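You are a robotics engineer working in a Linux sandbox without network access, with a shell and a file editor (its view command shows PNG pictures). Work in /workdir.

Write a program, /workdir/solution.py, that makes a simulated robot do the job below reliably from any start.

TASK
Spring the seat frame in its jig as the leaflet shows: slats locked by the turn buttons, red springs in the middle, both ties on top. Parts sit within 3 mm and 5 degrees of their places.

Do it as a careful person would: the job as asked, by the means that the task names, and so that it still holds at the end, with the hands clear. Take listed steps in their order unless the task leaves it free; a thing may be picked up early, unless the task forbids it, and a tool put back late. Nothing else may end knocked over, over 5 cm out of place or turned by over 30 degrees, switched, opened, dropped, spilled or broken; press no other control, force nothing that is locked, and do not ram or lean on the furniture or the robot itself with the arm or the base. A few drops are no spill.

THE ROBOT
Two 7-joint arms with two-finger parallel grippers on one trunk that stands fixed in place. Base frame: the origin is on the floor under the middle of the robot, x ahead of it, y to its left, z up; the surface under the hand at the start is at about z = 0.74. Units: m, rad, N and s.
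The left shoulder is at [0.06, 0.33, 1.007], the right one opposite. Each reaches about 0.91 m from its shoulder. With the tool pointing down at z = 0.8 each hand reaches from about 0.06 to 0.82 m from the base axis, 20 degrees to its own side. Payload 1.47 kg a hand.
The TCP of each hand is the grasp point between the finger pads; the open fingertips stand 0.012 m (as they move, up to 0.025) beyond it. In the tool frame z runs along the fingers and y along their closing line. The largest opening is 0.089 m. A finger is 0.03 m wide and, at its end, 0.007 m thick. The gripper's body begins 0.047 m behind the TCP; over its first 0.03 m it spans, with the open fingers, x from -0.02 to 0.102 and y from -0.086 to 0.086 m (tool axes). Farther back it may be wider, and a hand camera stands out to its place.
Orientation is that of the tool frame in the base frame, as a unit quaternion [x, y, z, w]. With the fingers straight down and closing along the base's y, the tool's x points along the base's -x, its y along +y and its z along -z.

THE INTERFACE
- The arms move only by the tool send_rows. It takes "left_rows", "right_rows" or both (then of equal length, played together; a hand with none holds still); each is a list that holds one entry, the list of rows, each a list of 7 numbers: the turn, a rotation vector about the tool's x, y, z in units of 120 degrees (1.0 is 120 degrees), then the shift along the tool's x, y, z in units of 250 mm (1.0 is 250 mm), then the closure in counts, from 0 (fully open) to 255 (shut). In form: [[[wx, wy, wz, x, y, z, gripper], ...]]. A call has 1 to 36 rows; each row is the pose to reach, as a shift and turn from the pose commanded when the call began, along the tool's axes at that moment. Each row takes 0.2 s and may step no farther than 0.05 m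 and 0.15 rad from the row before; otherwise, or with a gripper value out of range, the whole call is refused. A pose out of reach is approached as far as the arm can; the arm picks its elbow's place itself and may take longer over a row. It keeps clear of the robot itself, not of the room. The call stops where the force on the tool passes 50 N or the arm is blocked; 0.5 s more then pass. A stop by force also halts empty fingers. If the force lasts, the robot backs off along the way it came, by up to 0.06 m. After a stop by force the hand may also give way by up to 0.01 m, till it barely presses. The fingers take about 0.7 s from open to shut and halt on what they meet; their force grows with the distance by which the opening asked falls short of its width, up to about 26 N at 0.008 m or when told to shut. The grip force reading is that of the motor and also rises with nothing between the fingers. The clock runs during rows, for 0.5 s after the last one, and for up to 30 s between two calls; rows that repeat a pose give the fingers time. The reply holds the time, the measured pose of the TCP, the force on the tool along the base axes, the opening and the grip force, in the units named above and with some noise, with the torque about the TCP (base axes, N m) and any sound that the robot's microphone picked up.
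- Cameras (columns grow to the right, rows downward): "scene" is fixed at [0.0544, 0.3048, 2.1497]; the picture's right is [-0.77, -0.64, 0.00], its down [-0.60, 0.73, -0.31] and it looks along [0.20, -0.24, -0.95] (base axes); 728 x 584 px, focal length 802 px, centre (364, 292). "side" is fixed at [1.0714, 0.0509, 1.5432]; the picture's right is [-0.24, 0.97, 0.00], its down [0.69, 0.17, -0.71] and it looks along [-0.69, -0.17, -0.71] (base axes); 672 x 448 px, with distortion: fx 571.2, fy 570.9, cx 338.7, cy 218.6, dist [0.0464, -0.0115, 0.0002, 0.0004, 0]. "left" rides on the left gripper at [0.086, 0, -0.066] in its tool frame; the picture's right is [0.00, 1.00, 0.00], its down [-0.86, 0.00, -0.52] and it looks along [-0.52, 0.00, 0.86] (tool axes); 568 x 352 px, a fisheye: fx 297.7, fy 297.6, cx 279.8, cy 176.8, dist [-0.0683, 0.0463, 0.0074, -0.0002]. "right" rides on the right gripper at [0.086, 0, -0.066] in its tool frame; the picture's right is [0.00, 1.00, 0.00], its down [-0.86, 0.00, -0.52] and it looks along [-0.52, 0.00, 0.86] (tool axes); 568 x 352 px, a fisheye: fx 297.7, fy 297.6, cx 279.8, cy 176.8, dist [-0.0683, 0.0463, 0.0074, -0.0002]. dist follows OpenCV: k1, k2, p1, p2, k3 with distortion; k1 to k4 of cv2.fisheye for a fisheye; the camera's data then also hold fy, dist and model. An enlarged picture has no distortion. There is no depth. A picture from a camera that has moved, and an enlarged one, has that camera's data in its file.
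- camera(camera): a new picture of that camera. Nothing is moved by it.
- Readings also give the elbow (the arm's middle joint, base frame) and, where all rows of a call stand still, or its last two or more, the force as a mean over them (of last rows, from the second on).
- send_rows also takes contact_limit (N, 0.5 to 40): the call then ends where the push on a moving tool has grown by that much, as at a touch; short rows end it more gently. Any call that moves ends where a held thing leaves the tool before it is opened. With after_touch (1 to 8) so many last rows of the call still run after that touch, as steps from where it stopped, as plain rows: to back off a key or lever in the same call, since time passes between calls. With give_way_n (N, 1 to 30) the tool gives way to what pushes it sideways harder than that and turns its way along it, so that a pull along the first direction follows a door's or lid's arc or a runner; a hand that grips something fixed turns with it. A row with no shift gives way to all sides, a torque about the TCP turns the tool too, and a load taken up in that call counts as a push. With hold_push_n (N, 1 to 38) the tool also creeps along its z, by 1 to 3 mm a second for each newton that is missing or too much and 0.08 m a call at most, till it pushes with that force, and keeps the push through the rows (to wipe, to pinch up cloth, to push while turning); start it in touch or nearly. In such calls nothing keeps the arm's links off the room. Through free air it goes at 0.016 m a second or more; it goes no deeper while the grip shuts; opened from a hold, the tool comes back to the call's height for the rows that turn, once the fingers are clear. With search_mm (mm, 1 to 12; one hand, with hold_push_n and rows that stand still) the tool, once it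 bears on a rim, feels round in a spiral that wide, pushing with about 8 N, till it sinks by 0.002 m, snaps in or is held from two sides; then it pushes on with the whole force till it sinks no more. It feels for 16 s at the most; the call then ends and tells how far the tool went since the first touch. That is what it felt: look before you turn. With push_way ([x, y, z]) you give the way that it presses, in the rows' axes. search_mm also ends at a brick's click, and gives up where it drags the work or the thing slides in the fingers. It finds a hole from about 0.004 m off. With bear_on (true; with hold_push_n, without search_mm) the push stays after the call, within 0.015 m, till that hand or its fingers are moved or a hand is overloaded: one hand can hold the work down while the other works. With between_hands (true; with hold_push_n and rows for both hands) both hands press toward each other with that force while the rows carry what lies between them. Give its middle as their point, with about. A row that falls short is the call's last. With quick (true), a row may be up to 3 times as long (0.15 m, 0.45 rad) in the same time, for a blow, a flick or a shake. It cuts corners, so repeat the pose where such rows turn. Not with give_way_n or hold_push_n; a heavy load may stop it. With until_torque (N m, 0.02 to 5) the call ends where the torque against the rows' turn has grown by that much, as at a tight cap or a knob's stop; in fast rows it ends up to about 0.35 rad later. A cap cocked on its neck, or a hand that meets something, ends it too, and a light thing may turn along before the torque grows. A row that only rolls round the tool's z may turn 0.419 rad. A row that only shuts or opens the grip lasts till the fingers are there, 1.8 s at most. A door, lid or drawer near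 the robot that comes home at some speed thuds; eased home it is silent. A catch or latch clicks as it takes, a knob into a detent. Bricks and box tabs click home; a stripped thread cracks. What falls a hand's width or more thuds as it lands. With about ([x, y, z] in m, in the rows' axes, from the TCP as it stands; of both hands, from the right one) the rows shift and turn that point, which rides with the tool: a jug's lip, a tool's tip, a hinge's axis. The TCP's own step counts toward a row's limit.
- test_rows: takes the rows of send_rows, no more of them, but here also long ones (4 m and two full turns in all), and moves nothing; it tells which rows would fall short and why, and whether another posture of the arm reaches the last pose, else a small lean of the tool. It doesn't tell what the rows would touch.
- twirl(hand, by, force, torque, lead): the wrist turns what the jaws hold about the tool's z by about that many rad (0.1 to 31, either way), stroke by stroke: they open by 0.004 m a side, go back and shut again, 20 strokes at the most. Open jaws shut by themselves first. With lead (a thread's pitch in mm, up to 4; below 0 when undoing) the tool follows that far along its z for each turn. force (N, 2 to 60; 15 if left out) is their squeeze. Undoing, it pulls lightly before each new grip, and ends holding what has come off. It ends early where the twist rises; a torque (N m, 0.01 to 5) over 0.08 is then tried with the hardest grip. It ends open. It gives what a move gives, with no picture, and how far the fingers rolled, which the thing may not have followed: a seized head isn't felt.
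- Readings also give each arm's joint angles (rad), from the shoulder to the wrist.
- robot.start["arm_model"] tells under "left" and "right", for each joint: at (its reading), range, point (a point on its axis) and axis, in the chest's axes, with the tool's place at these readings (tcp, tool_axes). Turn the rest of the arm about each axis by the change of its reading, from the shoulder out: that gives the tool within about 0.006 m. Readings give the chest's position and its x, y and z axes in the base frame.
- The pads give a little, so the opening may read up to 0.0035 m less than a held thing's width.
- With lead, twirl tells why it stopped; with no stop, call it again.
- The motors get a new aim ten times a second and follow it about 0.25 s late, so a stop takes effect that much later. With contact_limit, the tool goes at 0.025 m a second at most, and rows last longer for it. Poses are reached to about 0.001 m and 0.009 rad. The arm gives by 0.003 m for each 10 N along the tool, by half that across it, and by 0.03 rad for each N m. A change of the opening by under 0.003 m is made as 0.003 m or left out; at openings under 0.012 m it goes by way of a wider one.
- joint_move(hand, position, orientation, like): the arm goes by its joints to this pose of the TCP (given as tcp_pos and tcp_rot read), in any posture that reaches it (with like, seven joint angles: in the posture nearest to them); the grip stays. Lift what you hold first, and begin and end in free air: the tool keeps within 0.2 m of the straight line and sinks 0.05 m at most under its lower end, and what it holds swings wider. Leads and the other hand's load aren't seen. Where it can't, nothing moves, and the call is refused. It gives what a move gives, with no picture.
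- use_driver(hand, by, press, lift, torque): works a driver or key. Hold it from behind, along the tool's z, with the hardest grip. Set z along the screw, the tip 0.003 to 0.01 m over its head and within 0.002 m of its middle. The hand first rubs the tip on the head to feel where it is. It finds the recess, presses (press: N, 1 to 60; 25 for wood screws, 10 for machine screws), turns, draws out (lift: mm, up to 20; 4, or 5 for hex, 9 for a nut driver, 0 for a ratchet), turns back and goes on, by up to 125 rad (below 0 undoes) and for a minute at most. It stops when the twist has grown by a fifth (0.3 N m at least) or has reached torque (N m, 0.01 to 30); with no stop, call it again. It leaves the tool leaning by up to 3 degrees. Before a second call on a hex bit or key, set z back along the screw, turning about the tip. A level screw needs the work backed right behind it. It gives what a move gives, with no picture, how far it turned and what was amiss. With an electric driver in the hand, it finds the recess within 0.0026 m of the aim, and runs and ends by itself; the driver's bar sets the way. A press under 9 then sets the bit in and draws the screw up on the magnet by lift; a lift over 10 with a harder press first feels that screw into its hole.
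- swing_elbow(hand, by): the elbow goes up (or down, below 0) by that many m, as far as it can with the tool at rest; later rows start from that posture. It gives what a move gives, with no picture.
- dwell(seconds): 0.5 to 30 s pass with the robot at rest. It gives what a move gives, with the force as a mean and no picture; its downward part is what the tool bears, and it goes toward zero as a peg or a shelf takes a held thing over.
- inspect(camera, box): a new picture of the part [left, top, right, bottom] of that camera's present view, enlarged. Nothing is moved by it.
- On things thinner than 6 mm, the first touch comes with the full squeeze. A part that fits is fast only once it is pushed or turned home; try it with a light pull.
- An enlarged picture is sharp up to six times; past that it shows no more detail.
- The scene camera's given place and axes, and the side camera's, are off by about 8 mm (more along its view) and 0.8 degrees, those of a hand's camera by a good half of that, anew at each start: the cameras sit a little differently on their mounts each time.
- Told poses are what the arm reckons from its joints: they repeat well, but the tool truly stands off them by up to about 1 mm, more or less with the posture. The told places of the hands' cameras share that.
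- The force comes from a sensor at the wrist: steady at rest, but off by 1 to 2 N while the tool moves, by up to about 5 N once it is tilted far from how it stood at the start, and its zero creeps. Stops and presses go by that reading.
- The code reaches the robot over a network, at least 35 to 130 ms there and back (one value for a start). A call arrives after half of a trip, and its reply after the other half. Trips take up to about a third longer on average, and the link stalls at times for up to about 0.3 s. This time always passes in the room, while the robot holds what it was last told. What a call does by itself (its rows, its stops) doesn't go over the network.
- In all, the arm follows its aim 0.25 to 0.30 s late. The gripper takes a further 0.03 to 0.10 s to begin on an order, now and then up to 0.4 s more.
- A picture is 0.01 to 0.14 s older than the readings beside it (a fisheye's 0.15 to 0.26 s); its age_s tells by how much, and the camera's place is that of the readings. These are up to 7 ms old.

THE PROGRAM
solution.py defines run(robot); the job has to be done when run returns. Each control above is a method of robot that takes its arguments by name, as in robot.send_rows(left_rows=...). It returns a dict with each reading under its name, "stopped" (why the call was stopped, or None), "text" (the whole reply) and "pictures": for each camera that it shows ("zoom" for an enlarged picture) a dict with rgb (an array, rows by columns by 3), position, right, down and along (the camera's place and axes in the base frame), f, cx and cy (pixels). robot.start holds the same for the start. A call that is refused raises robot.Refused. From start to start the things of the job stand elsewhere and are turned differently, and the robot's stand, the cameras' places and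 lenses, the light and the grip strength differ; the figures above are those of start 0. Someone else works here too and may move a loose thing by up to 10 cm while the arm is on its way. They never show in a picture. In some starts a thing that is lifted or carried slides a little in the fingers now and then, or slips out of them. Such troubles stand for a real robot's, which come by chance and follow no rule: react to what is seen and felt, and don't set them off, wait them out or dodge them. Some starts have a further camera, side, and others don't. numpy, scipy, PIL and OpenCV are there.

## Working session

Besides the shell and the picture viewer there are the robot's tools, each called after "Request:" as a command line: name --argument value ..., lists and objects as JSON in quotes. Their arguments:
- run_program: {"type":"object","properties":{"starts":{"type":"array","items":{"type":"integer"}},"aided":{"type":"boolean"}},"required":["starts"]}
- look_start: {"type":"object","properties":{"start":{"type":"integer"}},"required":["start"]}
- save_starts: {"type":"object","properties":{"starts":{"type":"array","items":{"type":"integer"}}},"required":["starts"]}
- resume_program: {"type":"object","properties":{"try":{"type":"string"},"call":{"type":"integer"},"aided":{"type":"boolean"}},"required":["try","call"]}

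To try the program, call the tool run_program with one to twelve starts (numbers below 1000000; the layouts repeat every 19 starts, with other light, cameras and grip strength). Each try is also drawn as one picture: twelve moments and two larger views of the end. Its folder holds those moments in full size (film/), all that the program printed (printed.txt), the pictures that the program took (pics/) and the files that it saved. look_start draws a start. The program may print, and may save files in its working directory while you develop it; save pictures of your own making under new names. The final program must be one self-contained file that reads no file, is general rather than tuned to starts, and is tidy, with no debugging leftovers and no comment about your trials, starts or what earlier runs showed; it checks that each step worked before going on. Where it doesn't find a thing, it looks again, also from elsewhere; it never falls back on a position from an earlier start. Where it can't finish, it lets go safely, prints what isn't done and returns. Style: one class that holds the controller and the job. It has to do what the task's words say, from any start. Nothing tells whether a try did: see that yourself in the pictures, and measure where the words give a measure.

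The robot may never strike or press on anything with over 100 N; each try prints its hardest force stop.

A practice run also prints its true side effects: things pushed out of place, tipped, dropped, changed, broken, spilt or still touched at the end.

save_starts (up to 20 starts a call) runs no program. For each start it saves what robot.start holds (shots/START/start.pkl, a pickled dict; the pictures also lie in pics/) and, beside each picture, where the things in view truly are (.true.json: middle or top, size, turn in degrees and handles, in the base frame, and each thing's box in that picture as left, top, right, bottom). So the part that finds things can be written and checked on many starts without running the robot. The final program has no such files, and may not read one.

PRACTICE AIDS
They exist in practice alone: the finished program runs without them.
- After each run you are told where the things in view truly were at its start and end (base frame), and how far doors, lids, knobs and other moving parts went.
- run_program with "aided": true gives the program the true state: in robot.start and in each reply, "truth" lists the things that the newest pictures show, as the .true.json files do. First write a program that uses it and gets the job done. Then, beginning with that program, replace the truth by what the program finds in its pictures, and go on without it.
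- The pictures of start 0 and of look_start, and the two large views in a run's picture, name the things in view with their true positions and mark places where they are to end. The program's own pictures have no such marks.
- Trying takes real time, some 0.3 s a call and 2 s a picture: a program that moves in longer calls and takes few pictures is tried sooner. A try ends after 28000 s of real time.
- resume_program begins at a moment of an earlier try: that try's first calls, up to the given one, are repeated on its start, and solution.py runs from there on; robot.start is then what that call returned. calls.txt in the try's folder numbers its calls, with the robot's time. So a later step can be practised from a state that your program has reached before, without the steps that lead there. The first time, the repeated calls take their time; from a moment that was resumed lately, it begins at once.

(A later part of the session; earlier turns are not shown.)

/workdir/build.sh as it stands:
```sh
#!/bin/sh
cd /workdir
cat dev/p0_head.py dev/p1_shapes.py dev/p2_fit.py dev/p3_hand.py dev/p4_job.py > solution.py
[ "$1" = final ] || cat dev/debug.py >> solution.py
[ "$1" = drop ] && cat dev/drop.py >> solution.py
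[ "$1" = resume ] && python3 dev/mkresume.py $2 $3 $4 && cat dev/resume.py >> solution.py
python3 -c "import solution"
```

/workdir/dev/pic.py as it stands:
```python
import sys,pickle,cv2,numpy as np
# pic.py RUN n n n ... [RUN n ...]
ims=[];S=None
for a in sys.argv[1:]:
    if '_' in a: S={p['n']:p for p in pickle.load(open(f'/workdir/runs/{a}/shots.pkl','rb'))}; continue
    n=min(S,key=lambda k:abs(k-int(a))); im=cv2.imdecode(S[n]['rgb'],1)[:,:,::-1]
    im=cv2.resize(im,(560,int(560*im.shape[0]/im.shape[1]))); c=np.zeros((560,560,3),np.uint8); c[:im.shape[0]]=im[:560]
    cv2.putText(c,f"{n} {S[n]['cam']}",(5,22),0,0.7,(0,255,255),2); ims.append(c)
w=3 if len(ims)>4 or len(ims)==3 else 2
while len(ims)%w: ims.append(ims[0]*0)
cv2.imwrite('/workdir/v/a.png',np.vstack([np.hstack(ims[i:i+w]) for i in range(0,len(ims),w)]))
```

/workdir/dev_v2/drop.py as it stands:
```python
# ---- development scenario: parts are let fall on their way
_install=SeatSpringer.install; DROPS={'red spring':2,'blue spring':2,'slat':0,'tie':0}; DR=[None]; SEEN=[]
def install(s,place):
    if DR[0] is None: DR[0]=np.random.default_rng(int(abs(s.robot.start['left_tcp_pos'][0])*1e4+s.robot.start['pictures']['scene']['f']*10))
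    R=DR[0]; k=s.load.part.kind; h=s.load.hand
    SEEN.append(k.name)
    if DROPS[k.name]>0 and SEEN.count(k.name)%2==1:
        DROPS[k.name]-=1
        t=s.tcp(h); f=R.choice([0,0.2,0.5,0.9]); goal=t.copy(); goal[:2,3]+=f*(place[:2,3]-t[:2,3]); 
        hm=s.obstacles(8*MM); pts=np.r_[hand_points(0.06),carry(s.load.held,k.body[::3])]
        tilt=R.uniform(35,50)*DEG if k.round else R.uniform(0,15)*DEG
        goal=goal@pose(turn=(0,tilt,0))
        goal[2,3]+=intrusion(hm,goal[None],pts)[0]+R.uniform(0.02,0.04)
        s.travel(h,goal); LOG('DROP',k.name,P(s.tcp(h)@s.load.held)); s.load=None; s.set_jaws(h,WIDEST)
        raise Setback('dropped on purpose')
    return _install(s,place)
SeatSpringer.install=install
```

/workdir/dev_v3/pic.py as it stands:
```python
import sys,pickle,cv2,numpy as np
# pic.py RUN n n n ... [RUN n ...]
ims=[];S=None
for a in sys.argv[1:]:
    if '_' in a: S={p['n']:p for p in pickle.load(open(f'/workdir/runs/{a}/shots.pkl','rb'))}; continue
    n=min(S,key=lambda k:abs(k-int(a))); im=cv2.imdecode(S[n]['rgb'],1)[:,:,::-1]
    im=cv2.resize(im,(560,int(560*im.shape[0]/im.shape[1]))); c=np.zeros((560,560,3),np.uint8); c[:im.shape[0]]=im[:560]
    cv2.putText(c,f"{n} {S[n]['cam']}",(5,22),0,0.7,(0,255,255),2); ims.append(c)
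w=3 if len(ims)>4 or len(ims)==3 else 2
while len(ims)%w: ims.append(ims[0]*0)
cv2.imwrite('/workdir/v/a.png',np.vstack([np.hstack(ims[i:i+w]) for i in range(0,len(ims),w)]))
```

Request:
run_program --starts '[38,39,40,41,42,43,44,45,46,47]'

```text
start 38: the program ran to its end; ended at 672 s after 367 calls; force stops 0; side effects: none; picture: runs/035_start38/film.png
truly, at the start (base frame, m): steel spring slat middle [0.295, 0.035, 0.766], turned 0.0 degrees; steel spring slat middle [0.295, -0.195, 0.766], turned 0.0 degrees; steel spring slat middle [0.46, -0.305, 0.766], turned -90.0 degrees; steel spring slat middle [0.46, -0.385, 0.766], turned -90.0 degrees; blue coil spring middle [0.355, 0.145, 0.789], turned -90.0 degrees; blue coil spring middle [0.397, 0.23, 0.789], turned -50.0 degrees; red coil spring middle [0.315, 0.23, 0.789], turned -10.0 degrees; red coil spring middle [0.428, 0.145, 0.789], turned 30.0 degrees; red coil spring middle [0.501, 0.145, 0.789], turned 70.0 degrees; red coil spring middle [0.561, 0.23, 0.789], turned 110.0 degrees; blue coil spring middle [0.479, 0.23, 0.789], turned 150.0 degrees; blue coil spring middle [0.574, 0.145, 0.789], turned -170.0 degrees; spring tie middle [0.45, 0.316, 0.763], turned 0.0 degrees; spring tie middle [0.407, -0.512, 0.763], turned 161.0 degrees; front right turn button middle [0.374, -0.142, 0.791], turned to 0.0 degrees (shut 0.0, open 90.0); back right turn button middle [0.556, -0.142, 0.791], turned to 0.0 degrees (shut 0.0, open 90.0)
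truly, at the end (base frame, m): steel spring slat middle [0.466, 0.012, 0.788], turned 90.0 degrees; steel spring slat middle [0.465, -0.05, 0.788], turned 90.0 degrees; steel spring slat middle [0.465, -0.112, 0.788], turned -90.0 degrees; steel spring slat middle [0.465, -0.174, 0.788], turned -90.0 degrees; blue coil spring middle [0.423, -0.174, 0.823], turned -39.0 degrees; blue coil spring middle [0.423, 0.012, 0.823], turned -48.0 degrees; red coil spring middle [0.422, -0.049, 0.823], turned -15.0 degrees; red coil spring middle [0.423, -0.113, 0.823], turned 28.0 degrees; red coil spring middle [0.508, -0.112, 0.823], turned 68.0 degrees; red coil spring middle [0.506, -0.05, 0.823], turned 55.0 degrees; blue coil spring middle [0.507, 0.011, 0.823], turned 146.0 degrees; blue coil spring middle [0.507, -0.174, 0.823], turned -119.0 degrees; spring tie middle [0.507, -0.081, 0.862], turned -90.0 degrees; spring tie middle [0.424, -0.081, 0.862], turned 90.0 degrees; yellow air stapler magazine slide middle [0.315, 0.818, 0.762], slid to 0.0 (shut 0.0, open 0.11); yellow air stapler hose coupler middle [0.206, 0.882, 0.762], turned -82.0 degrees
truly, parts that move: front right turn button turns from 0 (shut) to 90 (open) degrees: 0 at the start, 0 to 90 on the way, 90 at the end; back right turn button turns from 0 (shut) to 90 (open) degrees: 0 at the start, 0 to 89.6 on the way, 89.6 at the end; yellow air stapler magazine slide slides from 0 (shut) to 110 (open) mm: 0 at the start, 0 to 0 on the way, 0 at the end; front left turn button turns from 0 (shut) to 90 (open) degrees: 0 at the start, 0 to 89.6 on the way, 89.6 at the end; back left turn button turns from 0 (shut) to 90 (open) degrees: 0 at the start, 0 to 89.5 on the way, 89.5 at the end
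The seat frame is sprung.

start 39: the program ran to its end; ended at 736 s after 391 calls; force stops 0; side effects: none; picture: runs/035_start39/film.png
truly, at the start (base frame, m): steel spring slat middle [0.445, 0.135, 0.766], turned 0.0 degrees; steel spring slat middle [0.445, -0.095, 0.766], turned 0.0 degrees; steel spring slat middle [0.61, -0.205, 0.766], turned -90.0 degrees; steel spring slat middle [0.61, -0.285, 0.766], turned -90.0 degrees; blue coil spring middle [0.505, 0.245, 0.789], turned -90.0 degrees; blue coil spring middle [0.547, 0.33, 0.789], turned -50.0 degrees; red coil spring middle [0.465, 0.33, 0.789], turned -10.0 degrees; red coil spring middle [0.578, 0.245, 0.789], turned 30.0 degrees; red coil spring middle [0.651, 0.245, 0.789], turned 70.0 degrees; red coil spring middle [0.711, 0.33, 0.789], turned 110.0 degrees; blue coil spring middle [0.629, 0.33, 0.789], turned 150.0 degrees; blue coil spring middle [0.724, 0.245, 0.789], turned -170.0 degrees; spring tie middle [0.6, 0.416, 0.763], turned 0.0 degrees; spring tie middle [0.611, -0.394, 0.763], turned -10.0 degrees; front right turn button middle [0.524, -0.042, 0.791], turned to 0.0 degrees (shut 0.0, open 90.0); front left turn button middle [0.524, 0.082, 0.791], turned to 0.0 degrees (shut 0.0, open 90.0)
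truly, at the end (base frame, m): steel spring slat middle [0.616, 0.112, 0.788], turned 90.0 degrees; steel spring slat middle [0.616, 0.05, 0.788], turned -90.0 degrees; steel spring slat middle [0.615, -0.011, 0.788], turned -90.0 degrees; steel spring slat middle [0.615, -0.074, 0.788], turned -90.0 degrees; blue coil spring middle [0.574, -0.074, 0.823], turned -149.0 degrees; blue coil spring middle [0.573, 0.113, 0.823], turned 10.0 degrees; red coil spring middle [0.574, 0.051, 0.823], turned -11.0 degrees; red coil spring middle [0.574, -0.012, 0.823], turned 28.0 degrees; red coil spring middle [0.657, -0.011, 0.823], turned 73.0 degrees; red coil spring middle [0.658, 0.05, 0.823], turned 167.0 degrees; blue coil spring middle [0.658, 0.112, 0.823], turned -156.0 degrees; blue coil spring middle [0.656, -0.074, 0.823], turned 128.0 degrees; spring tie middle [0.573, 0.019, 0.862], turned 90.0 degrees; spring tie middle [0.657, 0.02, 0.862], turned -90.0 degrees
truly, parts that move: front right turn button turns from 0 (shut) to 90 (open) degrees: 0 at the start, 0 to 90 on the way, 90 at the end; front left turn button turns from 0 (shut) to 90 (open) degrees: 0 at the start, 0 to 90 on the way, 90 at the end; back left turn button turns from 0 (shut) to 90 (open) degrees: 0 at the start, 0 to 90 on the way, 90 at the end; back right turn button turns from 0 (shut) to 90 (open) degrees: 0 at the start, 0 to 89.6 on the way, 89.6 at the end
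Setback: a blue spring is not where it was expected
The seat frame is sprung.

start 40: the program ran to its end; ended at 737 s after 396 calls; force stops 0; side effects: none; picture: runs/035_start40/film.png
truly, at the start (base frame, m): steel spring slat middle [0.345, 0.085, 0.766], turned 0.0 degrees; steel spring slat middle [0.345, -0.145, 0.766], turned 0.0 degrees; steel spring slat middle [0.51, -0.255, 0.766], turned -90.0 degrees; steel spring slat middle [0.51, -0.335, 0.766], turned -90.0 degrees; blue coil spring middle [0.405, 0.195, 0.789], turned -90.0 degrees; blue coil spring middle [0.447, 0.28, 0.789], turned -50.0 degrees; red coil spring middle [0.365, 0.28, 0.789], turned -10.0 degrees; red coil spring middle [0.478, 0.195, 0.789], turned 30.0 degrees; red coil spring middle [0.551, 0.195, 0.789], turned 70.0 degrees; red coil spring middle [0.611, 0.28, 0.789], turned 110.0 degrees; blue coil spring middle [0.529, 0.28, 0.789], turned 150.0 degrees; blue coil spring middle [0.624, 0.195, 0.789], turned -170.0 degrees; spring tie middle [0.5, 0.366, 0.763], turned 0.0 degrees; spring tie middle [0.525, -0.45, 0.763], turned -17.0 degrees; front right turn button middle [0.424, -0.092, 0.791], turned to 0.0 degrees (shut 0.0, open 90.0); front left turn button middle [0.424, 0.032, 0.791], turned to 0.0 degrees (shut 0.0, open 90.0)
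truly, at the end (base frame, m): steel spring slat middle [0.515, 0.062, 0.788], turned -90.0 degrees; steel spring slat middle [0.515, 0.001, 0.788], turned 90.0 degrees; steel spring slat middle [0.515, -0.061, 0.788], turned -90.0 degrees; steel spring slat middle [0.516, -0.124, 0.788], turned -90.0 degrees; blue coil spring middle [0.473, -0.124, 0.823], turned -149.0 degrees; blue coil spring middle [0.473, 0.062, 0.823], turned -34.0 degrees; red coil spring middle [0.473, 0.0, 0.823], turned -70.0 degrees; red coil spring middle [0.473, -0.062, 0.823], turned 33.0 degrees; red coil spring middle [0.557, -0.061, 0.823], turned 66.0 degrees; red coil spring middle [0.556, 0.0, 0.823], turned 66.0 degrees; blue coil spring middle [0.557, 0.063, 0.823], turned 150.0 degrees; blue coil spring middle [0.558, -0.125, 0.823], turned -170.0 degrees; spring tie middle [0.474, -0.032, 0.862], turned -90.0 degrees; spring tie middle [0.557, -0.03, 0.862], turned -90.0 degrees; yellow air stapler magazine slide middle [0.365, 0.868, 0.762], slid to 0.0 (shut 0.0, open 0.11)
truly, parts that move: front right turn button turns from 0 (shut) to 90 (open) degrees: 0 at the start, 0 to 90 on the way, 90 at the end; front left turn button turns from 0 (shut) to 90 (open) degrees: 0 at the start, 0 to 90 on the way, 90 at the end; yellow air stapler magazine slide slides from 0 (shut) to 110 (open) mm: 0 at the start, 0 to 0 on the way, 0 at the end; back right turn button turns from 0 (shut) to 90 (open) degrees: 0 at the start, 0 to 89.6 on the way, 89.6 at the end; back left turn button turns from 0 (shut) to 90 (open) degrees: 0 at the start, 0 to 89.5 on the way, 89.5 at the end
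Setback: stopped in row 5 (left hand): the held thing left the tool; the commanded pose is now the measured one
Setback: a red spring slipped out of the fingers
Setback: a red spring slipped out of the fingers
The seat frame is sprung.

start 41: the program ran to its end; ended at 826 s after 426 calls; force stops 0; side effects: none; picture: runs/035_start41/film.png
truly, at the start (base frame, m): steel spring slat middle [0.445, 0.035, 0.766], turned 0.0 degrees; steel spring slat middle [0.445, -0.195, 0.766], turned 0.0 degrees; steel spring slat middle [0.61, -0.305, 0.766], turned -90.0 degrees; steel spring slat middle [0.61, -0.385, 0.766], turned -90.0 degrees; blue coil spring middle [0.505, 0.145, 0.789], turned -90.0 degrees; blue coil spring middle [0.547, 0.23, 0.789], turned -50.0 degrees; red coil spring middle [0.465, 0.23, 0.789], turned -10.0 degrees; red coil spring middle [0.578, 0.145, 0.789], turned 30.0 degrees; red coil spring middle [0.651, 0.145, 0.789], turned 70.0 degrees; red coil spring middle [0.711, 0.23, 0.789], turned 110.0 degrees; blue coil spring middle [0.629, 0.23, 0.789], turned 150.0 degrees; blue coil spring middle [0.724, 0.145, 0.789], turned -170.0 degrees; spring tie middle [0.6, 0.316, 0.763], turned 0.0 degrees; spring tie middle [0.6, -0.47, 0.763], turned 0.0 degrees; front right turn button middle [0.524, -0.142, 0.791], turned to -0.0 degrees (shut 0.0, open 90.0); front left turn button middle [0.524, -0.018, 0.791], turned to -0.0 degrees (shut 0.0, open 90.0)
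truly, at the end (base frame, m): steel spring slat middle [0.615, 0.013, 0.788], turned -90.0 degrees; steel spring slat middle [0.614, -0.049, 0.788], turned -90.0 degrees; steel spring slat middle [0.615, -0.111, 0.788], turned -90.0 degrees; steel spring slat middle [0.615, -0.173, 0.788], turned -90.0 degrees; blue coil spring middle [0.657, -0.173, 0.823], turned -132.0 degrees; blue coil spring middle [0.572, 0.013, 0.823], turned -71.0 degrees; red coil spring middle [0.656, -0.049, 0.823], turned 51.0 degrees; red coil spring middle [0.573, -0.111, 0.823], turned 26.0 degrees; red coil spring middle [0.656, -0.111, 0.823], turned 72.0 degrees; red coil spring middle [0.572, -0.049, 0.823], turned 56.0 degrees; blue coil spring middle [0.656, 0.013, 0.823], turned 95.0 degrees; blue coil spring middle [0.573, -0.172, 0.823], turned -121.0 degrees; spring tie middle [0.573, -0.079, 0.862], turned -89.0 degrees; spring tie middle [0.656, -0.079, 0.862], turned 90.0 degrees; yellow air stapler hose coupler middle [0.356, 0.882, 0.762], turned -82.0 degrees
truly, parts that move: front right turn button turns from 0 (shut) to 90 (open) degrees: -0 at the start, -0 to 89.8 on the way, 89.8 at the end; front left turn button turns from 0 (shut) to 90 (open) degrees: -0 at the start, -0 to 89.9 on the way, 89.9 at the end; back left turn button turns from 0 (shut) to 90 (open) degrees: -0 at the start, -0 to 90 on the way, 90 at the end; back right turn button turns from 0 (shut) to 90 (open) degrees: 0 at the start, 0 to 90 on the way, 90 at the end
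Setback: a tie is not where it was expected
The seat frame is sprung.

start 42: the program ran to its end; ended at 688 s after 370 calls; force stops 0; side effects: none; picture: runs/035_start42/film.png
truly, at the start (base frame, m): steel spring slat middle [0.395, 0.135, 0.766], turned 0.0 degrees; steel spring slat middle [0.395, -0.095, 0.766], turned 0.0 degrees; steel spring slat middle [0.56, -0.205, 0.766], turned -90.0 degrees; steel spring slat middle [0.56, -0.285, 0.766], turned -90.0 degrees; blue coil spring middle [0.455, 0.245, 0.789], turned -90.0 degrees; blue coil spring middle [0.497, 0.33, 0.789], turned -50.0 degrees; red coil spring middle [0.415, 0.33, 0.789], turned -10.0 degrees; red coil spring middle [0.528, 0.245, 0.789], turned 30.0 degrees; red coil spring middle [0.601, 0.245, 0.789], turned 70.0 degrees; red coil spring middle [0.661, 0.33, 0.789], turned 110.0 degrees; blue coil spring middle [0.579, 0.33, 0.789], turned 150.0 degrees; blue coil spring middle [0.674, 0.245, 0.789], turned -170.0 degrees; spring tie middle [0.55, 0.416, 0.763], turned 0.0 degrees; spring tie middle [0.55, -0.37, 0.763], turned 0.0 degrees; front right turn button middle [0.474, -0.042, 0.791], turned to -0.0 degrees (shut 0.0, open 90.0); front left turn button middle [0.474, 0.082, 0.791], turned to -0.0 degrees (shut 0.0, open 90.0)
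truly, at the end (base frame, m): steel spring slat middle [0.565, 0.113, 0.788], turned 90.0 degrees; steel spring slat middle [0.565, 0.051, 0.788], turned -90.0 degrees; steel spring slat middle [0.566, -0.01, 0.788], turned -90.0 degrees; steel spring slat middle [0.566, -0.073, 0.788], turned -90.0 degrees; blue coil spring middle [0.523, -0.074, 0.823], turned -148.0 degrees; blue coil spring middle [0.523, 0.113, 0.823], turned -55.0 degrees; red coil spring middle [0.524, 0.051, 0.823], turned -14.0 degrees; red coil spring middle [0.523, -0.011, 0.823], turned 29.0 degrees; red coil spring middle [0.607, -0.011, 0.823], turned 68.0 degrees; red coil spring middle [0.607, 0.052, 0.823], turned 54.0 degrees; blue coil spring middle [0.607, 0.113, 0.823], turned 149.0 degrees; blue coil spring middle [0.607, -0.073, 0.823], turned -178.0 degrees; spring tie middle [0.523, 0.02, 0.862], turned -90.0 degrees; spring tie middle [0.607, 0.021, 0.862], turned 90.0 degrees
truly, parts that move: front right turn button turns from 0 (shut) to 90 (open) degrees: -0 at the start, -0 to 89.7 on the way, 89.7 at the end; front left turn button turns from 0 (shut) to 90 (open) degrees: -0 at the start, -0 to 89.4 on the way, 89.4 at the end; back right turn button turns from 0 (shut) to 90 (open) degrees: -0 at the start, -0 to 89.9 on the way, 89.9 at the end; back left turn button turns from 0 (shut) to 90 (open) degrees: 0 at the start, 0 to 89.7 on the way, 89.7 at the end
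The seat frame is sprung.

start 43: the program ran to its end; ended at 681 s after 364 calls; force stops 0; side effects: none; picture: runs/035_start43/film.png
truly, at the start (base frame, m): steel spring slat middle [0.345, 0.135, 0.766], turned 0.0 degrees; steel spring slat middle [0.345, -0.095, 0.766], turned 0.0 degrees; steel spring slat middle [0.51, -0.205, 0.766], turned -90.0 degrees; steel spring slat middle [0.51, -0.285, 0.766], turned -90.0 degrees; blue coil spring middle [0.405, 0.245, 0.789], turned -90.0 degrees; blue coil spring middle [0.447, 0.33, 0.789], turned -50.0 degrees; red coil spring middle [0.365, 0.33, 0.789], turned -10.0 degrees; red coil spring middle [0.478, 0.245, 0.789], turned 30.0 degrees; red coil spring middle [0.551, 0.245, 0.789], turned 70.0 degrees; red coil spring middle [0.611, 0.33, 0.789], turned 110.0 degrees; blue coil spring middle [0.529, 0.33, 0.789], turned 150.0 degrees; blue coil spring middle [0.624, 0.245, 0.789], turned -170.0 degrees; spring tie middle [0.5, 0.416, 0.763], turned 0.0 degrees; spring tie middle [0.5, -0.428, 0.761], turned 13.0 degrees; front right turn button middle [0.424, -0.042, 0.791], turned to 0.0 degrees (shut 0.0, open 90.0); front left turn button middle [0.424, 0.082, 0.791], turned to 0.0 degrees (shut 0.0, open 90.0)
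truly, at the end (base frame, m): steel spring slat middle [0.514, 0.113, 0.788], turned -90.0 degrees; steel spring slat middle [0.514, 0.051, 0.788], turned 91.0 degrees; steel spring slat middle [0.514, -0.011, 0.788], turned -90.0 degrees; steel spring slat middle [0.515, -0.073, 0.788], turned -90.0 degrees; blue coil spring middle [0.474, -0.073, 0.823], turned -88.0 degrees; blue coil spring middle [0.472, 0.112, 0.823], turned -47.0 degrees; red coil spring middle [0.473, 0.051, 0.823], turned -14.0 degrees; red coil spring middle [0.473, -0.011, 0.823], turned 25.0 degrees; red coil spring middle [0.557, -0.011, 0.823], turned 62.0 degrees; red coil spring middle [0.555, 0.051, 0.823], turned 66.0 degrees; blue coil spring middle [0.556, 0.113, 0.823], turned 146.0 degrees; blue coil spring middle [0.558, -0.072, 0.823], turned -113.0 degrees; spring tie middle [0.472, 0.02, 0.862], turned 91.0 degrees; spring tie middle [0.556, 0.021, 0.862], turned 90.0 degrees
truly, parts that move: front right turn button turns from 0 (shut) to 90 (open) degrees: 0 at the start, 0 to 90 on the way, 90 at the end; front left turn button turns from 0 (shut) to 90 (open) degrees: 0 at the start, 0 to 90 on the way, 90 at the end; back left turn button turns from 0 (shut) to 90 (open) degrees: 0 at the start, 0 to 90 on the way, 90 at the end; back right turn button turns from 0 (shut) to 90 (open) degrees: 0 at the start, 0 to 90 on the way, 90 at the end
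The seat frame is sprung.

start 44: the program ran to its end; ended at 759 s after 379 calls; force stops 0; side effects: none; picture: runs/035_start44/film.png
truly, at the start (base frame, m): steel spring slat middle [0.395, 0.135, 0.766], turned 0.0 degrees; steel spring slat middle [0.395, -0.095, 0.766], turned 0.0 degrees; steel spring slat middle [0.56, -0.205, 0.766], turned -90.0 degrees; steel spring slat middle [0.56, -0.285, 0.766], turned -90.0 degrees; blue coil spring middle [0.455, 0.245, 0.789], turned -90.0 degrees; blue coil spring middle [0.497, 0.33, 0.789], turned -50.0 degrees; red coil spring middle [0.415, 0.33, 0.789], turned -10.0 degrees; red coil spring middle [0.528, 0.245, 0.789], turned 30.0 degrees; red coil spring middle [0.601, 0.245, 0.789], turned 70.0 degrees; red coil spring middle [0.661, 0.33, 0.789], turned 110.0 degrees; blue coil spring middle [0.579, 0.33, 0.789], turned 150.0 degrees; blue coil spring middle [0.674, 0.245, 0.789], turned -170.0 degrees; spring tie middle [0.55, 0.416, 0.763], turned 0.0 degrees; spring tie middle [0.51, -0.403, 0.763], turned 177.0 degrees; front right turn button middle [0.474, -0.042, 0.791], turned to 0.0 degrees (shut 0.0, open 90.0); front left turn button middle [0.474, 0.082, 0.791], turned to 0.0 degrees (shut 0.0, open 90.0)
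truly, at the end (base frame, m): steel spring slat middle [0.565, 0.113, 0.788], turned 90.0 degrees; steel spring slat middle [0.565, 0.051, 0.788], turned 90.0 degrees; steel spring slat middle [0.565, -0.011, 0.788], turned -90.0 degrees; steel spring slat middle [0.565, -0.073, 0.788], turned -90.0 degrees; blue coil spring middle [0.522, -0.074, 0.823], turned -145.0 degrees; blue coil spring middle [0.523, 0.112, 0.823], turned -45.0 degrees; red coil spring middle [0.522, 0.051, 0.823], turned -15.0 degrees; red coil spring middle [0.522, -0.011, 0.823], turned 28.0 degrees; red coil spring middle [0.607, -0.011, 0.823], turned 73.0 degrees; red coil spring middle [0.607, 0.051, 0.823], turned 56.0 degrees; blue coil spring middle [0.606, 0.113, 0.823], turned 151.0 degrees; blue coil spring middle [0.608, -0.074, 0.823], turned -178.0 degrees; spring tie middle [0.607, 0.02, 0.862], turned 90.0 degrees; spring tie middle [0.522, 0.02, 0.862], turned 90.0 degrees
truly, parts that move: front right turn button turns from 0 (shut) to 90 (open) degrees: 0 at the start, 0 to 89.8 on the way, 89.8 at the end; front left turn button turns from 0 (shut) to 90 (open) degrees: 0 at the start, 0 to 89.5 on the way, 89.5 at the end; back left turn button turns from 0 (shut) to 90 (open) degrees: 0 at the start, 0 to 89.6 on the way, 89.6 at the end; back right turn button turns from 0 (shut) to 90 (open) degrees: 0 at the start, 0 to 90 on the way, 90 at the end
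The seat frame is sprung.

start 45: the program ran to its end; ended at 704 s after 371 calls; force stops 0; side effects: none; picture: runs/035_start45/film.png
truly, at the start (base frame, m): steel spring slat middle [0.395, -0.015, 0.766], turned 0.0 degrees; steel spring slat middle [0.395, -0.245, 0.766], turned 0.0 degrees; steel spring slat middle [0.56, -0.355, 0.766], turned -90.0 degrees; steel spring slat middle [0.56, -0.435, 0.766], turned -90.0 degrees; blue coil spring middle [0.455, 0.095, 0.789], turned -90.0 degrees; blue coil spring middle [0.497, 0.18, 0.789], turned -50.0 degrees; red coil spring middle [0.415, 0.18, 0.789], turned -10.0 degrees; red coil spring middle [0.528, 0.095, 0.789], turned 30.0 degrees; red coil spring middle [0.601, 0.095, 0.789], turned 70.0 degrees; red coil spring middle [0.661, 0.18, 0.789], turned 110.0 degrees; blue coil spring middle [0.579, 0.18, 0.789], turned 150.0 degrees; blue coil spring middle [0.674, 0.095, 0.789], turned -170.0 degrees; spring tie middle [0.55, 0.266, 0.763], turned 0.0 degrees; spring tie middle [0.505, -0.59, 0.756], turned -179.0 degrees; front right turn button middle [0.474, -0.192, 0.791], turned to 0.0 degrees (shut 0.0, open 90.0); front left turn button middle [0.474, -0.068, 0.791], turned to 0.0 degrees (shut 0.0, open 90.0)
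truly, at the end (base frame, m): steel spring slat middle [0.565, -0.038, 0.788], turned 91.0 degrees; steel spring slat middle [0.565, -0.1, 0.788], turned -90.0 degrees; steel spring slat middle [0.565, -0.162, 0.788], turned -90.0 degrees; steel spring slat middle [0.566, -0.224, 0.788], turned -90.0 degrees; blue coil spring middle [0.524, -0.223, 0.823], turned -29.0 degrees; blue coil spring middle [0.608, -0.223, 0.823], turned -108.0 degrees; red coil spring middle [0.522, -0.1, 0.823], turned 50.0 degrees; red coil spring middle [0.522, -0.162, 0.823], turned 29.0 degrees; red coil spring middle [0.607, -0.162, 0.823], turned 72.0 degrees; red coil spring middle [0.607, -0.1, 0.823], turned 168.0 degrees; blue coil spring middle [0.523, -0.039, 0.823], turned 144.0 degrees; blue coil spring middle [0.607, -0.037, 0.823], turned -112.0 degrees; spring tie middle [0.523, -0.131, 0.862], turned -90.0 degrees; spring tie middle [0.606, -0.13, 0.862], turned -90.0 degrees; yellow air stapler magazine slide middle [0.415, 0.768, 0.762], slid to 0.0 (shut 0.0, open 0.11)
truly, parts that move: front right turn button turns from 0 (shut) to 90 (open) degrees: 0 at the start, 0 to 89.5 on the way, 89.5 at the end; front left turn button turns from 0 (shut) to 90 (open) degrees: 0 at the start, 0 to 90 on the way, 90 at the end; yellow air stapler magazine slide slides from 0 (shut) to 110 (open) mm: 0 at the start, 0 to 0 on the way, 0 at the end; back left turn button turns from 0 (shut) to 90 (open) degrees: 0 at the start, 0 to 89.6 on the way, 89.6 at the end; back right turn button turns from 0 (shut) to 90 (open) degrees: 0 at the start, 0 to 89.4 on the way, 89.4 at the end
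The seat frame is sprung.

start 46: the program ran to its end; ended at 700 s after 377 calls; force stops 0; side effects: none; picture: runs/035_start46/film.png
truly, at the start (base frame, m): steel spring slat middle [0.345, 0.135, 0.766], turned 0.0 degrees; steel spring slat middle [0.345, -0.095, 0.766], turned 0.0 degrees; steel spring slat middle [0.51, -0.205, 0.766], turned -90.0 degrees; steel spring slat middle [0.51, -0.285, 0.766], turned -90.0 degrees; blue coil spring middle [0.405, 0.245, 0.789], turned -90.0 degrees; blue coil spring middle [0.447, 0.33, 0.789], turned -50.0 degrees; red coil spring middle [0.365, 0.33, 0.789], turned -10.0 degrees; red coil spring middle [0.478, 0.245, 0.789], turned 30.0 degrees; red coil spring middle [0.551, 0.245, 0.789], turned 70.0 degrees; red coil spring middle [0.611, 0.33, 0.789], turned 110.0 degrees; blue coil spring middle [0.53, 0.343, 0.789], turned -172.0 degrees; blue coil spring middle [0.624, 0.245, 0.789], turned -170.0 degrees; spring tie middle [0.5, 0.416, 0.763], turned 0.0 degrees; spring tie middle [0.5, -0.37, 0.763], turned 0.0 degrees; front right turn button middle [0.424, -0.042, 0.791], turned to -0.0 degrees (shut 0.0, open 90.0); front left turn button middle [0.424, 0.082, 0.791], turned to -0.0 degrees (shut 0.0, open 90.0)
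truly, at the end (base frame, m): steel spring slat middle [0.516, 0.114, 0.788], turned 90.0 degrees; steel spring slat middle [0.516, 0.052, 0.788], turned -90.0 degrees; steel spring slat middle [0.516, -0.01, 0.788], turned -90.0 degrees; steel spring slat middle [0.516, -0.073, 0.788], turned -90.0 degrees; blue coil spring middle [0.474, -0.073, 0.823], turned -150.0 degrees; blue coil spring middle [0.474, 0.113, 0.823], turned -53.0 degrees; red coil spring middle [0.474, 0.052, 0.823], turned -14.0 degrees; red coil spring middle [0.474, -0.01, 0.823], turned 26.0 degrees; red coil spring middle [0.557, -0.011, 0.823], turned 66.0 degrees; red coil spring middle [0.557, 0.051, 0.823], turned 55.0 degrees; blue coil spring middle [0.558, 0.113, 0.823], turned 129.0 degrees; blue coil spring middle [0.558, -0.073, 0.823], turned 180.0 degrees; spring tie middle [0.474, 0.021, 0.862], turned -90.0 degrees; spring tie middle [0.558, 0.021, 0.862], turned 90.0 degrees
truly, parts that move: front right turn button turns from 0 (shut) to 90 (open) degrees: -0 at the start, -0 to 89.6 on the way, 89.6 at the end; front left turn button turns from 0 (shut) to 90 (open) degrees: -0 at the start, -0 to 90 on the way, 90 at the end; back left turn button turns from 0 (shut) to 90 (open) degrees: 0 at the start, 0 to 90 on the way, 90 at the end; back right turn button turns from 0 (shut) to 90 (open) degrees: 0 at the start, 0 to 90 on the way, 90 at the end
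Setback: a blue spring is not where it was expected
The seat frame is sprung.

start 47: the program ran to its end; ended at 807 s after 431 calls; force stops 0; side effects: none; picture: runs/035_start47/film.png
truly, at the start (base frame, m): steel spring slat middle [0.345, 0.035, 0.766], turned 0.0 degrees; steel spring slat middle [0.345, -0.195, 0.766], turned 0.0 degrees; steel spring slat middle [0.51, -0.305, 0.766], turned -90.0 degrees; steel spring slat middle [0.51, -0.385, 0.766], turned -90.0 degrees; blue coil spring middle [0.405, 0.145, 0.789], turned -90.0 degrees; blue coil spring middle [0.447, 0.23, 0.789], turned -50.0 degrees; red coil spring middle [0.365, 0.23, 0.789], turned -10.0 degrees; red coil spring middle [0.478, 0.145, 0.789], turned 30.0 degrees; red coil spring middle [0.551, 0.145, 0.789], turned 70.0 degrees; red coil spring middle [0.611, 0.23, 0.789], turned 110.0 degrees; blue coil spring middle [0.529, 0.23, 0.789], turned 150.0 degrees; blue coil spring middle [0.624, 0.145, 0.789], turned -170.0 degrees; spring tie middle [0.5, 0.316, 0.763], turned 0.0 degrees; spring tie middle [0.488, -0.541, 0.757], turned -178.0 degrees; front right turn button middle [0.424, -0.142, 0.791], turned to -0.0 degrees (shut 0.0, open 90.0); front left turn button middle [0.424, -0.018, 0.791], turned to -0.0 degrees (shut 0.0, open 90.0)
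truly, at the end (base frame, m): steel spring slat middle [0.515, 0.012, 0.788], turned 90.0 degrees; steel spring slat middle [0.515, -0.05, 0.788], turned -90.0 degrees; steel spring slat middle [0.515, -0.112, 0.788], turned -90.0 degrees; steel spring slat middle [0.515, -0.174, 0.788], turned -90.0 degrees; blue coil spring middle [0.557, -0.174, 0.823], turned -147.0 degrees; blue coil spring middle [0.472, 0.012, 0.823], turned -48.0 degrees; red coil spring middle [0.473, -0.05, 0.823], turned -25.0 degrees; red coil spring middle [0.473, -0.112, 0.823], turned 26.0 degrees; red coil spring middle [0.557, -0.112, 0.823], turned 72.0 degrees; red coil spring middle [0.557, -0.051, 0.823], turned 66.0 degrees; blue coil spring middle [0.556, 0.011, 0.823], turned 93.0 degrees; blue coil spring middle [0.472, -0.174, 0.823], turned -113.0 degrees; spring tie middle [0.557, -0.081, 0.862], turned -90.0 degrees; spring tie middle [0.473, -0.081, 0.862], turned -89.0 degrees; yellow air stapler magazine slide middle [0.365, 0.818, 0.762], slid to 0.0 (shut 0.0, open 0.11)
truly, parts that move: front right turn button turns from 0 (shut) to 90 (open) degrees: -0 at the start, -0 to 90 on the way, 90 at the end; front left turn button turns from 0 (shut) to 90 (open) degrees: -0 at the start, -0 to 90 on the way, 90 at the end; yellow air stapler magazine slide slides from 0 (shut) to 110 (open) mm: 0 at the start, 0 to 0 on the way, 0 at the end; back right turn button turns from 0 (shut) to 90 (open) degrees: -0 at the start, -0 to 89.8 on the way, 89.8 at the end; back left turn button turns from 0 (shut) to 90 (open) degrees: 0 at the start, 0 to 89.9 on the way, 89.9 at the end
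Setback: a red spring did not stay in its place
Setback: a blue spring did not stay in its place
Setback: a blue spring did not stay in its place
Setback: a blue spring did not stay in its place
Setback: a tie did not stay in its place
The seat frame is sprung.
```

```bash
cd /workdir && ./build.sh
```

```text
(no output)
```

Request:
run_program --starts '[47,41]'

```text
start 47: the program ran to its end; ended at 872 s after 462 calls; force stops 0; side effects: none; picture: runs/036_start47/film.png
truly, at the start (base frame, m): steel spring slat middle [0.345, 0.035, 0.766], turned 0.0 degrees; steel spring slat middle [0.345, -0.195, 0.766], turned 0.0 degrees; steel spring slat middle [0.51, -0.305, 0.766], turned -90.0 degrees; steel spring slat middle [0.51, -0.385, 0.766], turned -90.0 degrees; blue coil spring middle [0.405, 0.145, 0.789], turned -90.0 degrees; blue coil spring middle [0.447, 0.23, 0.789], turned -50.0 degrees; red coil spring middle [0.365, 0.23, 0.789], turned -10.0 degrees; red coil spring middle [0.478, 0.145, 0.789], turned 30.0 degrees; red coil spring middle [0.551, 0.145, 0.789], turned 70.0 degrees; red coil spring middle [0.611, 0.23, 0.789], turned 110.0 degrees; blue coil spring middle [0.529, 0.23, 0.789], turned 150.0 degrees; blue coil spring middle [0.624, 0.145, 0.789], turned -170.0 degrees; spring tie middle [0.5, 0.316, 0.763], turned 0.0 degrees; spring tie middle [0.488, -0.541, 0.757], turned -178.0 degrees; front right turn button middle [0.424, -0.142, 0.791], turned to -0.0 degrees (shut 0.0, open 90.0); front left turn button middle [0.424, -0.018, 0.791], turned to -0.0 degrees (shut 0.0, open 90.0)
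truly, at the end (base frame, m): steel spring slat middle [0.515, 0.011, 0.788], turned 90.0 degrees; steel spring slat middle [0.515, -0.05, 0.788], turned 90.0 degrees; steel spring slat middle [0.515, -0.113, 0.788], turned -90.0 degrees; steel spring slat middle [0.515, -0.175, 0.788], turned -90.0 degrees; blue coil spring middle [0.557, -0.176, 0.823], turned -142.0 degrees; blue coil spring middle [0.472, 0.012, 0.823], turned 38.0 degrees; red coil spring middle [0.473, -0.05, 0.823], turned -11.0 degrees; red coil spring middle [0.472, -0.112, 0.823], turned 26.0 degrees; red coil spring middle [0.556, -0.113, 0.823], turned 70.0 degrees; red coil spring middle [0.557, -0.052, 0.823], turned 168.0 degrees; blue coil spring middle [0.557, 0.01, 0.823], turned 94.0 degrees; blue coil spring middle [0.473, -0.174, 0.823], turned -112.0 degrees; spring tie middle [0.556, -0.083, 0.862], turned -90.0 degrees; spring tie middle [0.472, -0.08, 0.862], turned -90.0 degrees; yellow air stapler magazine slide middle [0.365, 0.818, 0.762], slid to 0.0 (shut 0.0, open 0.11)
truly, parts that move: front right turn button turns from 0 (shut) to 90 (open) degrees: -0 at the start, -0 to 90 on the way, 90 at the end; front left turn button turns from 0 (shut) to 90 (open) degrees: -0 at the start, -0 to 90 on the way, 90 at the end; yellow air stapler magazine slide slides from 0 (shut) to 110 (open) mm: 0 at the start, 0 to 0 on the way, 0 at the end; back right turn button turns from 0 (shut) to 90 (open) degrees: -0 at the start, -0 to 89.9 on the way, 89.9 at the end; back left turn button turns from 0 (shut) to 90 (open) degrees: 0 at the start, 0 to 89.5 on the way, 89.5 at the end
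[182] Setback: a red spring did not stay in its place
[285] Setback: a blue spring did not stay in its place
[307] Setback: a blue spring did not stay in its place
[324] Setback: a blue spring slipped out of the fingers
[331] Setback: the right arm can't come in aslant
[367] Setback: a blue spring slipped out of the fingers
[412] Setback: a tie did not stay in its place
[462] The seat frame is sprung.

start 41: the program ran to its end; ended at 791 s after 412 calls; force stops 0; side effects: none; picture: runs/036_start41/film.png
truly, at the start (base frame, m): steel spring slat middle [0.445, 0.035, 0.766], turned 0.0 degrees; steel spring slat middle [0.445, -0.195, 0.766], turned 0.0 degrees; steel spring slat middle [0.61, -0.305, 0.766], turned -90.0 degrees; steel spring slat middle [0.61, -0.385, 0.766], turned -90.0 degrees; blue coil spring middle [0.505, 0.145, 0.789], turned -90.0 degrees; blue coil spring middle [0.547, 0.23, 0.789], turned -50.0 degrees; red coil spring middle [0.465, 0.23, 0.789], turned -10.0 degrees; red coil spring middle [0.578, 0.145, 0.789], turned 30.0 degrees; red coil spring middle [0.651, 0.145, 0.789], turned 70.0 degrees; red coil spring middle [0.711, 0.23, 0.789], turned 110.0 degrees; blue coil spring middle [0.629, 0.23, 0.789], turned 150.0 degrees; blue coil spring middle [0.724, 0.145, 0.789], turned -170.0 degrees; spring tie middle [0.6, 0.316, 0.763], turned 0.0 degrees; spring tie middle [0.6, -0.47, 0.763], turned 0.0 degrees; front right turn button middle [0.524, -0.142, 0.791], turned to -0.0 degrees (shut 0.0, open 90.0); front left turn button middle [0.524, -0.018, 0.791], turned to -0.0 degrees (shut 0.0, open 90.0)
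truly, at the end (base frame, m): steel spring slat middle [0.615, 0.013, 0.788], turned 90.0 degrees; steel spring slat middle [0.615, -0.049, 0.788], turned 90.0 degrees; steel spring slat middle [0.615, -0.111, 0.788], turned -90.0 degrees; steel spring slat middle [0.615, -0.172, 0.788], turned -90.0 degrees; blue coil spring middle [0.574, -0.173, 0.823], turned -148.0 degrees; blue coil spring middle [0.573, 0.014, 0.823], turned -60.0 degrees; red coil spring middle [0.657, -0.048, 0.823], turned 51.0 degrees; red coil spring middle [0.573, -0.111, 0.823], turned 25.0 degrees; red coil spring middle [0.658, -0.111, 0.823], turned 65.0 degrees; red coil spring middle [0.573, -0.049, 0.823], turned 47.0 degrees; blue coil spring middle [0.657, 0.014, 0.823], turned 95.0 degrees; blue coil spring middle [0.657, -0.172, 0.823], turned 128.0 degrees; spring tie middle [0.574, -0.08, 0.862], turned -89.0 degrees; spring tie middle [0.657, -0.079, 0.862], turned -90.0 degrees; yellow air stapler hose coupler middle [0.356, 0.882, 0.762], turned -82.0 degrees
truly, parts that move: front right turn button turns from 0 (shut) to 90 (open) degrees: -0 at the start, -0 to 89.7 on the way, 89.7 at the end; front left turn button turns from 0 (shut) to 90 (open) degrees: -0 at the start, -0 to 89.7 on the way, 89.7 at the end; back left turn button turns from 0 (shut) to 90 (open) degrees: -0 at the start, -0 to 90 on the way, 90 at the end; back right turn button turns from 0 (shut) to 90 (open) degrees: 0 at the start, 0 to 90 on the way, 90 at the end
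[412] The seat frame is sprung.
```

```bash
cd /workdir && grep "cal \|released\|##\|PICK" runs/036_start47/log.txt | cut -c1-130; echo; grep -A4 -B8 "##" runs/036_start41/log.txt | cut -c1-250 | head -40
```

```text
[16 29s] cal left [0.2 -1.1 1.8 -1.7 -2.2 0.4] (514.7 -82.9 782.2 y-0.3 t0.0) 0.95 0.94 seen 0.66
[31 60s] cal right [-0.9 -5.1 -1.7 -0.7 0.4 -0.7] (513.9 -80.9 782.0 y0.1 t0.0) 0.95 0.95 seen 0.62
[38 71s] PICK left slat (-169.9 114.8 -24.0 y90.0 t0.4)  pitch 0 span 28
[55 127s]   released (-0.2 92.4 -1.3 y179.9 t0.3)
[55 127s] PICK right slat (-169.7 -115.1 -21.7 y90.0 t0.2)  pitch 0 span 28
[72 163s]   released (0.5 31.2 -0.8 y-179.9 t0.0)
[72 163s] PICK right slat (-4.8 -225.1 -20.9 y-0.1 t0.5)  pitch 0 span 28
[87 188s]   released (0.1 -30.9 -0.9 y0.1 t0.2)
[87 188s] PICK right slat (-4.8 -305.0 -20.1 y179.8 t0.8)  pitch 0 span 28
[102 213s]   released (0.5 -93.0 -0.6 y179.6 t0.1)
[166 331s] PICK left red spring (35.8 225.0 7.0 y65.1 t0.5)  pitch 0 span 52
[182 362s]   released (42.3 -28.9 35.1 y73.8 t0.4)
[182 362s] ## Setback: a red spring did not stay in its place | 0.72 0.72 seen 1.00
[188 372s] PICK right red spring (42.3 -28.9 35.1 y73.8 t0.4)  pitch 0 span 52
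[191 380s] PICK left red spring (-37.0 225.1 5.2 y28.4 t0.6)  pitch 1 span 52
[212 419s]   released (-42.1 -31.0 39.9 y28.3 t0.2)
[212 419s] PICK left red spring (96.0 310.3 5.9 y111.3 t0.6)  pitch 1 span 52
[228 449s]   released (42.8 30.6 40.5 y173.7 t0.2)
[228 449s] PICK left red spring (-149.8 309.4 7.9 y1.1 t0.5)  pitch 0 span 52
[243 477s]   released (-41.9 30.7 40.0 y-8.4 t0.3)
[249 484s] PICK right blue spring (-109.9 224.7 8.3 y-77.8 t0.3)  pitch 0 span 52
[266 518s]   released (42.2 -93.3 40.1 y-141.5 t0.1)
[266 518s] PICK left blue spring (109.3 225.7 4.5 y-161.5 t0.5)  pitch 0 span 52
[285 556s]   released (-41.0 -90.6 34.8 y-108.5 t0.6)
[285 556s] ## Setback: a blue spring did not stay in its place | 0.77 0.76 seen 1.00
[291 564s] PICK left blue spring (14.0 310.2 5.3 y147.9 t0.6)  pitch 1 span 52
[307 595s]   released (42.2 93.0 36.4 y99.5 t0.6)
[307 595s] ## Setback: a blue spring did not stay in its place | 0.73 0.73 seen 1.00
[313 604s] PICK left blue spring (42.2 93.0 36.4 y99.5 t0.6)  pitch 1 span 52
[316 611s] PICK left blue spring (-68.1 310.1 5.1 y-42.4 t0.5)  pitch 0 span 52
[324 628s] ## Setback: a blue spring slipped out of the fingers | 0.78 0.78 seen 1.00
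[330 633s] PICK right blue spring (-69.5 284.0 -9.3 y-120.9 t89.2)  pitch 45 span 52
[331 633s] ## Setback: the right arm can't come in aslant | 0.88 0.88 seen 1.00
[337 639s] PICK right blue spring (-69.5 284.0 -9.3 y-120.9 t89.2)  pitch 45 span 52
[359 679s] PICK left blue spring (-50.7 269.8 6.4 y-42.8 t0.5)  pitch 0 span 52
[367 698s] ## Setback: a blue spring slipped out of the fingers | 0.78 0.78 seen 1.00
[373 703s] PICK left blue spring (-52.6 230.3 4.4 y-16.2 t0.6)  pitch 1 span 52
[389 734s]   released (-41.8 93.2 39.9 y37.7 t0.3)
[395 740s] PICK left tie (-15.0 395.8 -33.2 y-0.1 t0.8)  pitch 1 span 12
[412 772s]   released (42.5 1.0 63.6 y-90.0 t0.7)
[412 772s] ## Setback: a tie did not stay in its place | 0.98 0.97 seen 0.78
[431 815s] PICK right tie (41.9 -2.7 65.4 y90.2 t1.8)  pitch 2 span 12
[436 829s] PICK right tie (-25.7 -455.5 -30.5 y-0.7 t17.8)  pitch 18 span 12
[456 865s]   released (-42.5 0.5 67.9 y90.2 t0.5)
[462 872s] ## The seat frame is sprung. | 0.93 0.92 seen 0.78

[396 767s]   load True moved [-1.0 0.4 0.1 -1.0 -3.0 -2.1] 0.99 0.97 seen 0.41
[396 767s]   frame [-0.8 0.6 -1.4 -0.1 -0.3 2.8]
[400 772s]   settle [-0.2 -1.1 0.1 3.7 -1.1 -4.4]
[401 775s]   approach False [0.2 0.7 1.2 -7.7 1.7 5.5] F [-0.1, 0.1, 1.9] j7 -0.555 str 0.671
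[406 780s]   frame [-0.5 0.7 -1.3 -0.0 -0.3 3.3]
[406 780s]   locate (-41.7 0.9 66.3 y90.5 t0.2) moved [-0.0 -0.5 -1.0 5.1 0.4 0.7] 0.98 0.98 seen 0.75
[406 780s]   released (-41.2 0.3 67.6 y90.3 t0.2)
[412 790s] survey tie missing [0, 0, 0, 0] buttons [90, 90, 90, 90] 
[412 790s] ## The seat frame is sprung. | 0.98 0.98 seen 0.75
[412 790s] cpu 44
```

```bash
cd /workdir && awk '{n=substr($1,2)+0} n>=38 && n<=310' runs/036_start47/log.txt | grep "  frame\|PICK\|BUTTON\|locate\|button " | cut -c1-100 | sed -E 's/ [0-9]+s\]/]/; s/ moved.*//; s/ +pitch.*//' | paste -sd' ' | sed 's/\(\[[0-9]*\] \(PICK\|BUTTON\)\)/\n\1/g' | sed -E 's/\[[0-9]+\]   / /g' | cut -c1-330
```

```text
[38] PICK left slat (-169.9 114.8 -24.0 y90.0 t0.4)  locate (-170.9 114.6 -24.3 y90.1 t0.4)  frame [0.1 -0.2 -0.3 -0.8 0.5 0.9]  frame [0.2 0.1 0.4 -0.7 0.7 1.3]  locate (-0.1 92.5 -1.0 y180.0 t0.3) 
[55] PICK right slat (-169.7 -115.1 -21.7 y90.0 t0.2)  locate (-170.0 -114.1 -22.4 y90.0 t0.2)  frame [-0.1 0.4 0.3 -0.4 0.3 0.3]  frame [-0.1 0.3 0.2 -0.6 0.3 0.3]  locate (0.4 31.5 -0.5 y-179.8 t0.1) 
[72] PICK right slat (-4.8 -225.1 -20.9 y-0.1 t0.5)  locate (-5.8 -224.6 -22.6 y0.1 t0.0)  frame [-0.4 0.8 0.1 -0.7 0.2 1.1]  frame [0.1 0.7 0.3 -0.6 0.1 0.4]  locate (0.2 -30.2 -0.6 y0.1 t0.2) 
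[87] PICK right slat (-4.8 -305.0 -20.1 y179.8 t0.8)  locate (-5.9 -304.5 -22.7 y-179.9 t0.1)  frame [-0.4 0.4 -0.1 -0.4 0.2 0.3]  frame [-0.4 0.3 -0.2 -0.5 0.3 1.0]  locate (0.2 -92.7 -0.7 y179.6 t0.2) 
[108] BUTTON 0  frame [0.4 -0.5 -0.1 -0.5 0.3 -0.6]  button left 0.0 1.00 0.15 seen 1.00  frame [-0.2 -1.0 -0.5 -1.0 0.4 -0.2]  button left 90.0 0.46 0.45 seen 0.97 
[119] BUTTON 1  frame [-0.1 -0.8 -0.2 -0.9 0.5 -2.4]  button left 0.0 0.97 0.12 seen 1.00  frame [0.2 -1.0 -0.4 -1.4 0.5 -0.1]  button left 90.0 0.95 0.20 seen 1.00 
[130] BUTTON 2  frame [0.4 -0.5 0.1 -0.4 0.2 -0.4]  button right 0.0 0.95 0.43 seen 1.00  frame [-0.1 -1.4 -0.2 -0.4 0.6 -2.6]  button right 90.0 0.78 0.08 seen 1.00 
[147] BUTTON 3  frame [0.1 -1.1 0.2 0.1 0.3 -4.7]  button right 0.0 0.97 0.13 seen 1.00  frame [-0.6 -1.2 0.3 -0.3 0.3 -3.8]  button right 90.0 0.85 0.80 seen 1.00 
[166] PICK left red spring (35.8 225.0 7.0 y65.1 t0.5)  locate (34.2 228.1 3.4 y74.4 t0.3)  frame [0.3 -0.3 -0.2 -1.1 0.4 -1.0]  frame [0.0 0.3 -0.2 -1.3 0.3 -1.3]  locate (42.3 -28.7 35.0 y73.7 t0.3) 
[188] PICK right red spring (42.3 -28.9 35.1 y73.8 t0.4)  locate (42.2 -32.3 40.5 y72.4 t0.3)  frame [-0.7 -0.8 0.3 -0.6 0.3 -2.9] 
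[191] PICK left red spring (-37.0 225.1 5.2 y28.4 t0.6)  locate (-38.0 225.5 5.5 y33.3 t0.5)  frame [-0.3 -1.0 0.3 -1.8 0.6 -4.5]  frame [-0.7 -0.9 0.2 -1.8 0.7 -4.6]  locate (-42.8 -31.7 40.2 y28.0 t0.3) 
[212] PICK left red spring (96.0 310.3 5.9 y111.3 t0.6)  locate (95.8 310.9 7.2 y114.4 t0.5)  frame [-0.8 -0.9 0.7 -1.8 0.9 -4.3]  frame [-0.7 -0.9 1.0 -2.4 1.3 -4.2]  locate (42.3 29.7 41.3 y173.4 t0.4) 
[228] PICK left red spring (-149.8 309.4 7.9 y1.1 t0.5)  locate (-151.9 308.9 4.4 y-8.5 t0.6)  frame [-0.9 -1.3 -0.6 -3.0 0.9 -2.5]  frame [-1.4 -1.3 -0.4 -3.1 1.2 -2.5]  locate (-43.1 29.6 39.6 y-8.5 t0.5) 
[249] PICK right blue spring (-109.9 224.7 8.3 y-77.8 t0.3)  locate (-109.6 225.9 6.8 y-91.8 t0.2)  frame [-0.3 -0.8 0.2 -0.5 0.3 -3.5]  frame [-0.7 -1.0 0.3 -0.6 0.2 -3.5]  locate (41.1 -94.4 40.4 y-141.7 t0.1) 
[266] PICK left blue spring (109.3 225.7 4.5 y-161.5 t0.5)  locate (107.0 228.5 2.4 y-169.5 t0.5)  frame [-1.0 -1.1 -0.1 -2.7 1.0 -3.0]  frame [-1.0 -1.1 -0.1 -2.7 1.0 -3.0]  locate (-42.2 -91.5 35.0 y-108.7 t0.6) 
[291] PICK left blue spring (14.0 310.2 5.3 y147.9 t0.6)  locate (12.1 312.1 3.8 y155.3 t0.5)  frame [-1.1 0.2 -0.5 -3.0 0.9 1.8]  frame [-1.2 0.4 -0.4 -3.0 0.8 2.9]  locate (40.8 93.7 35.7 y99.7 t0.6)
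```

```bash
cd /workdir && python3 dev/pic.py 036_start47 182 212 285 307
```

```text
(no output)
```

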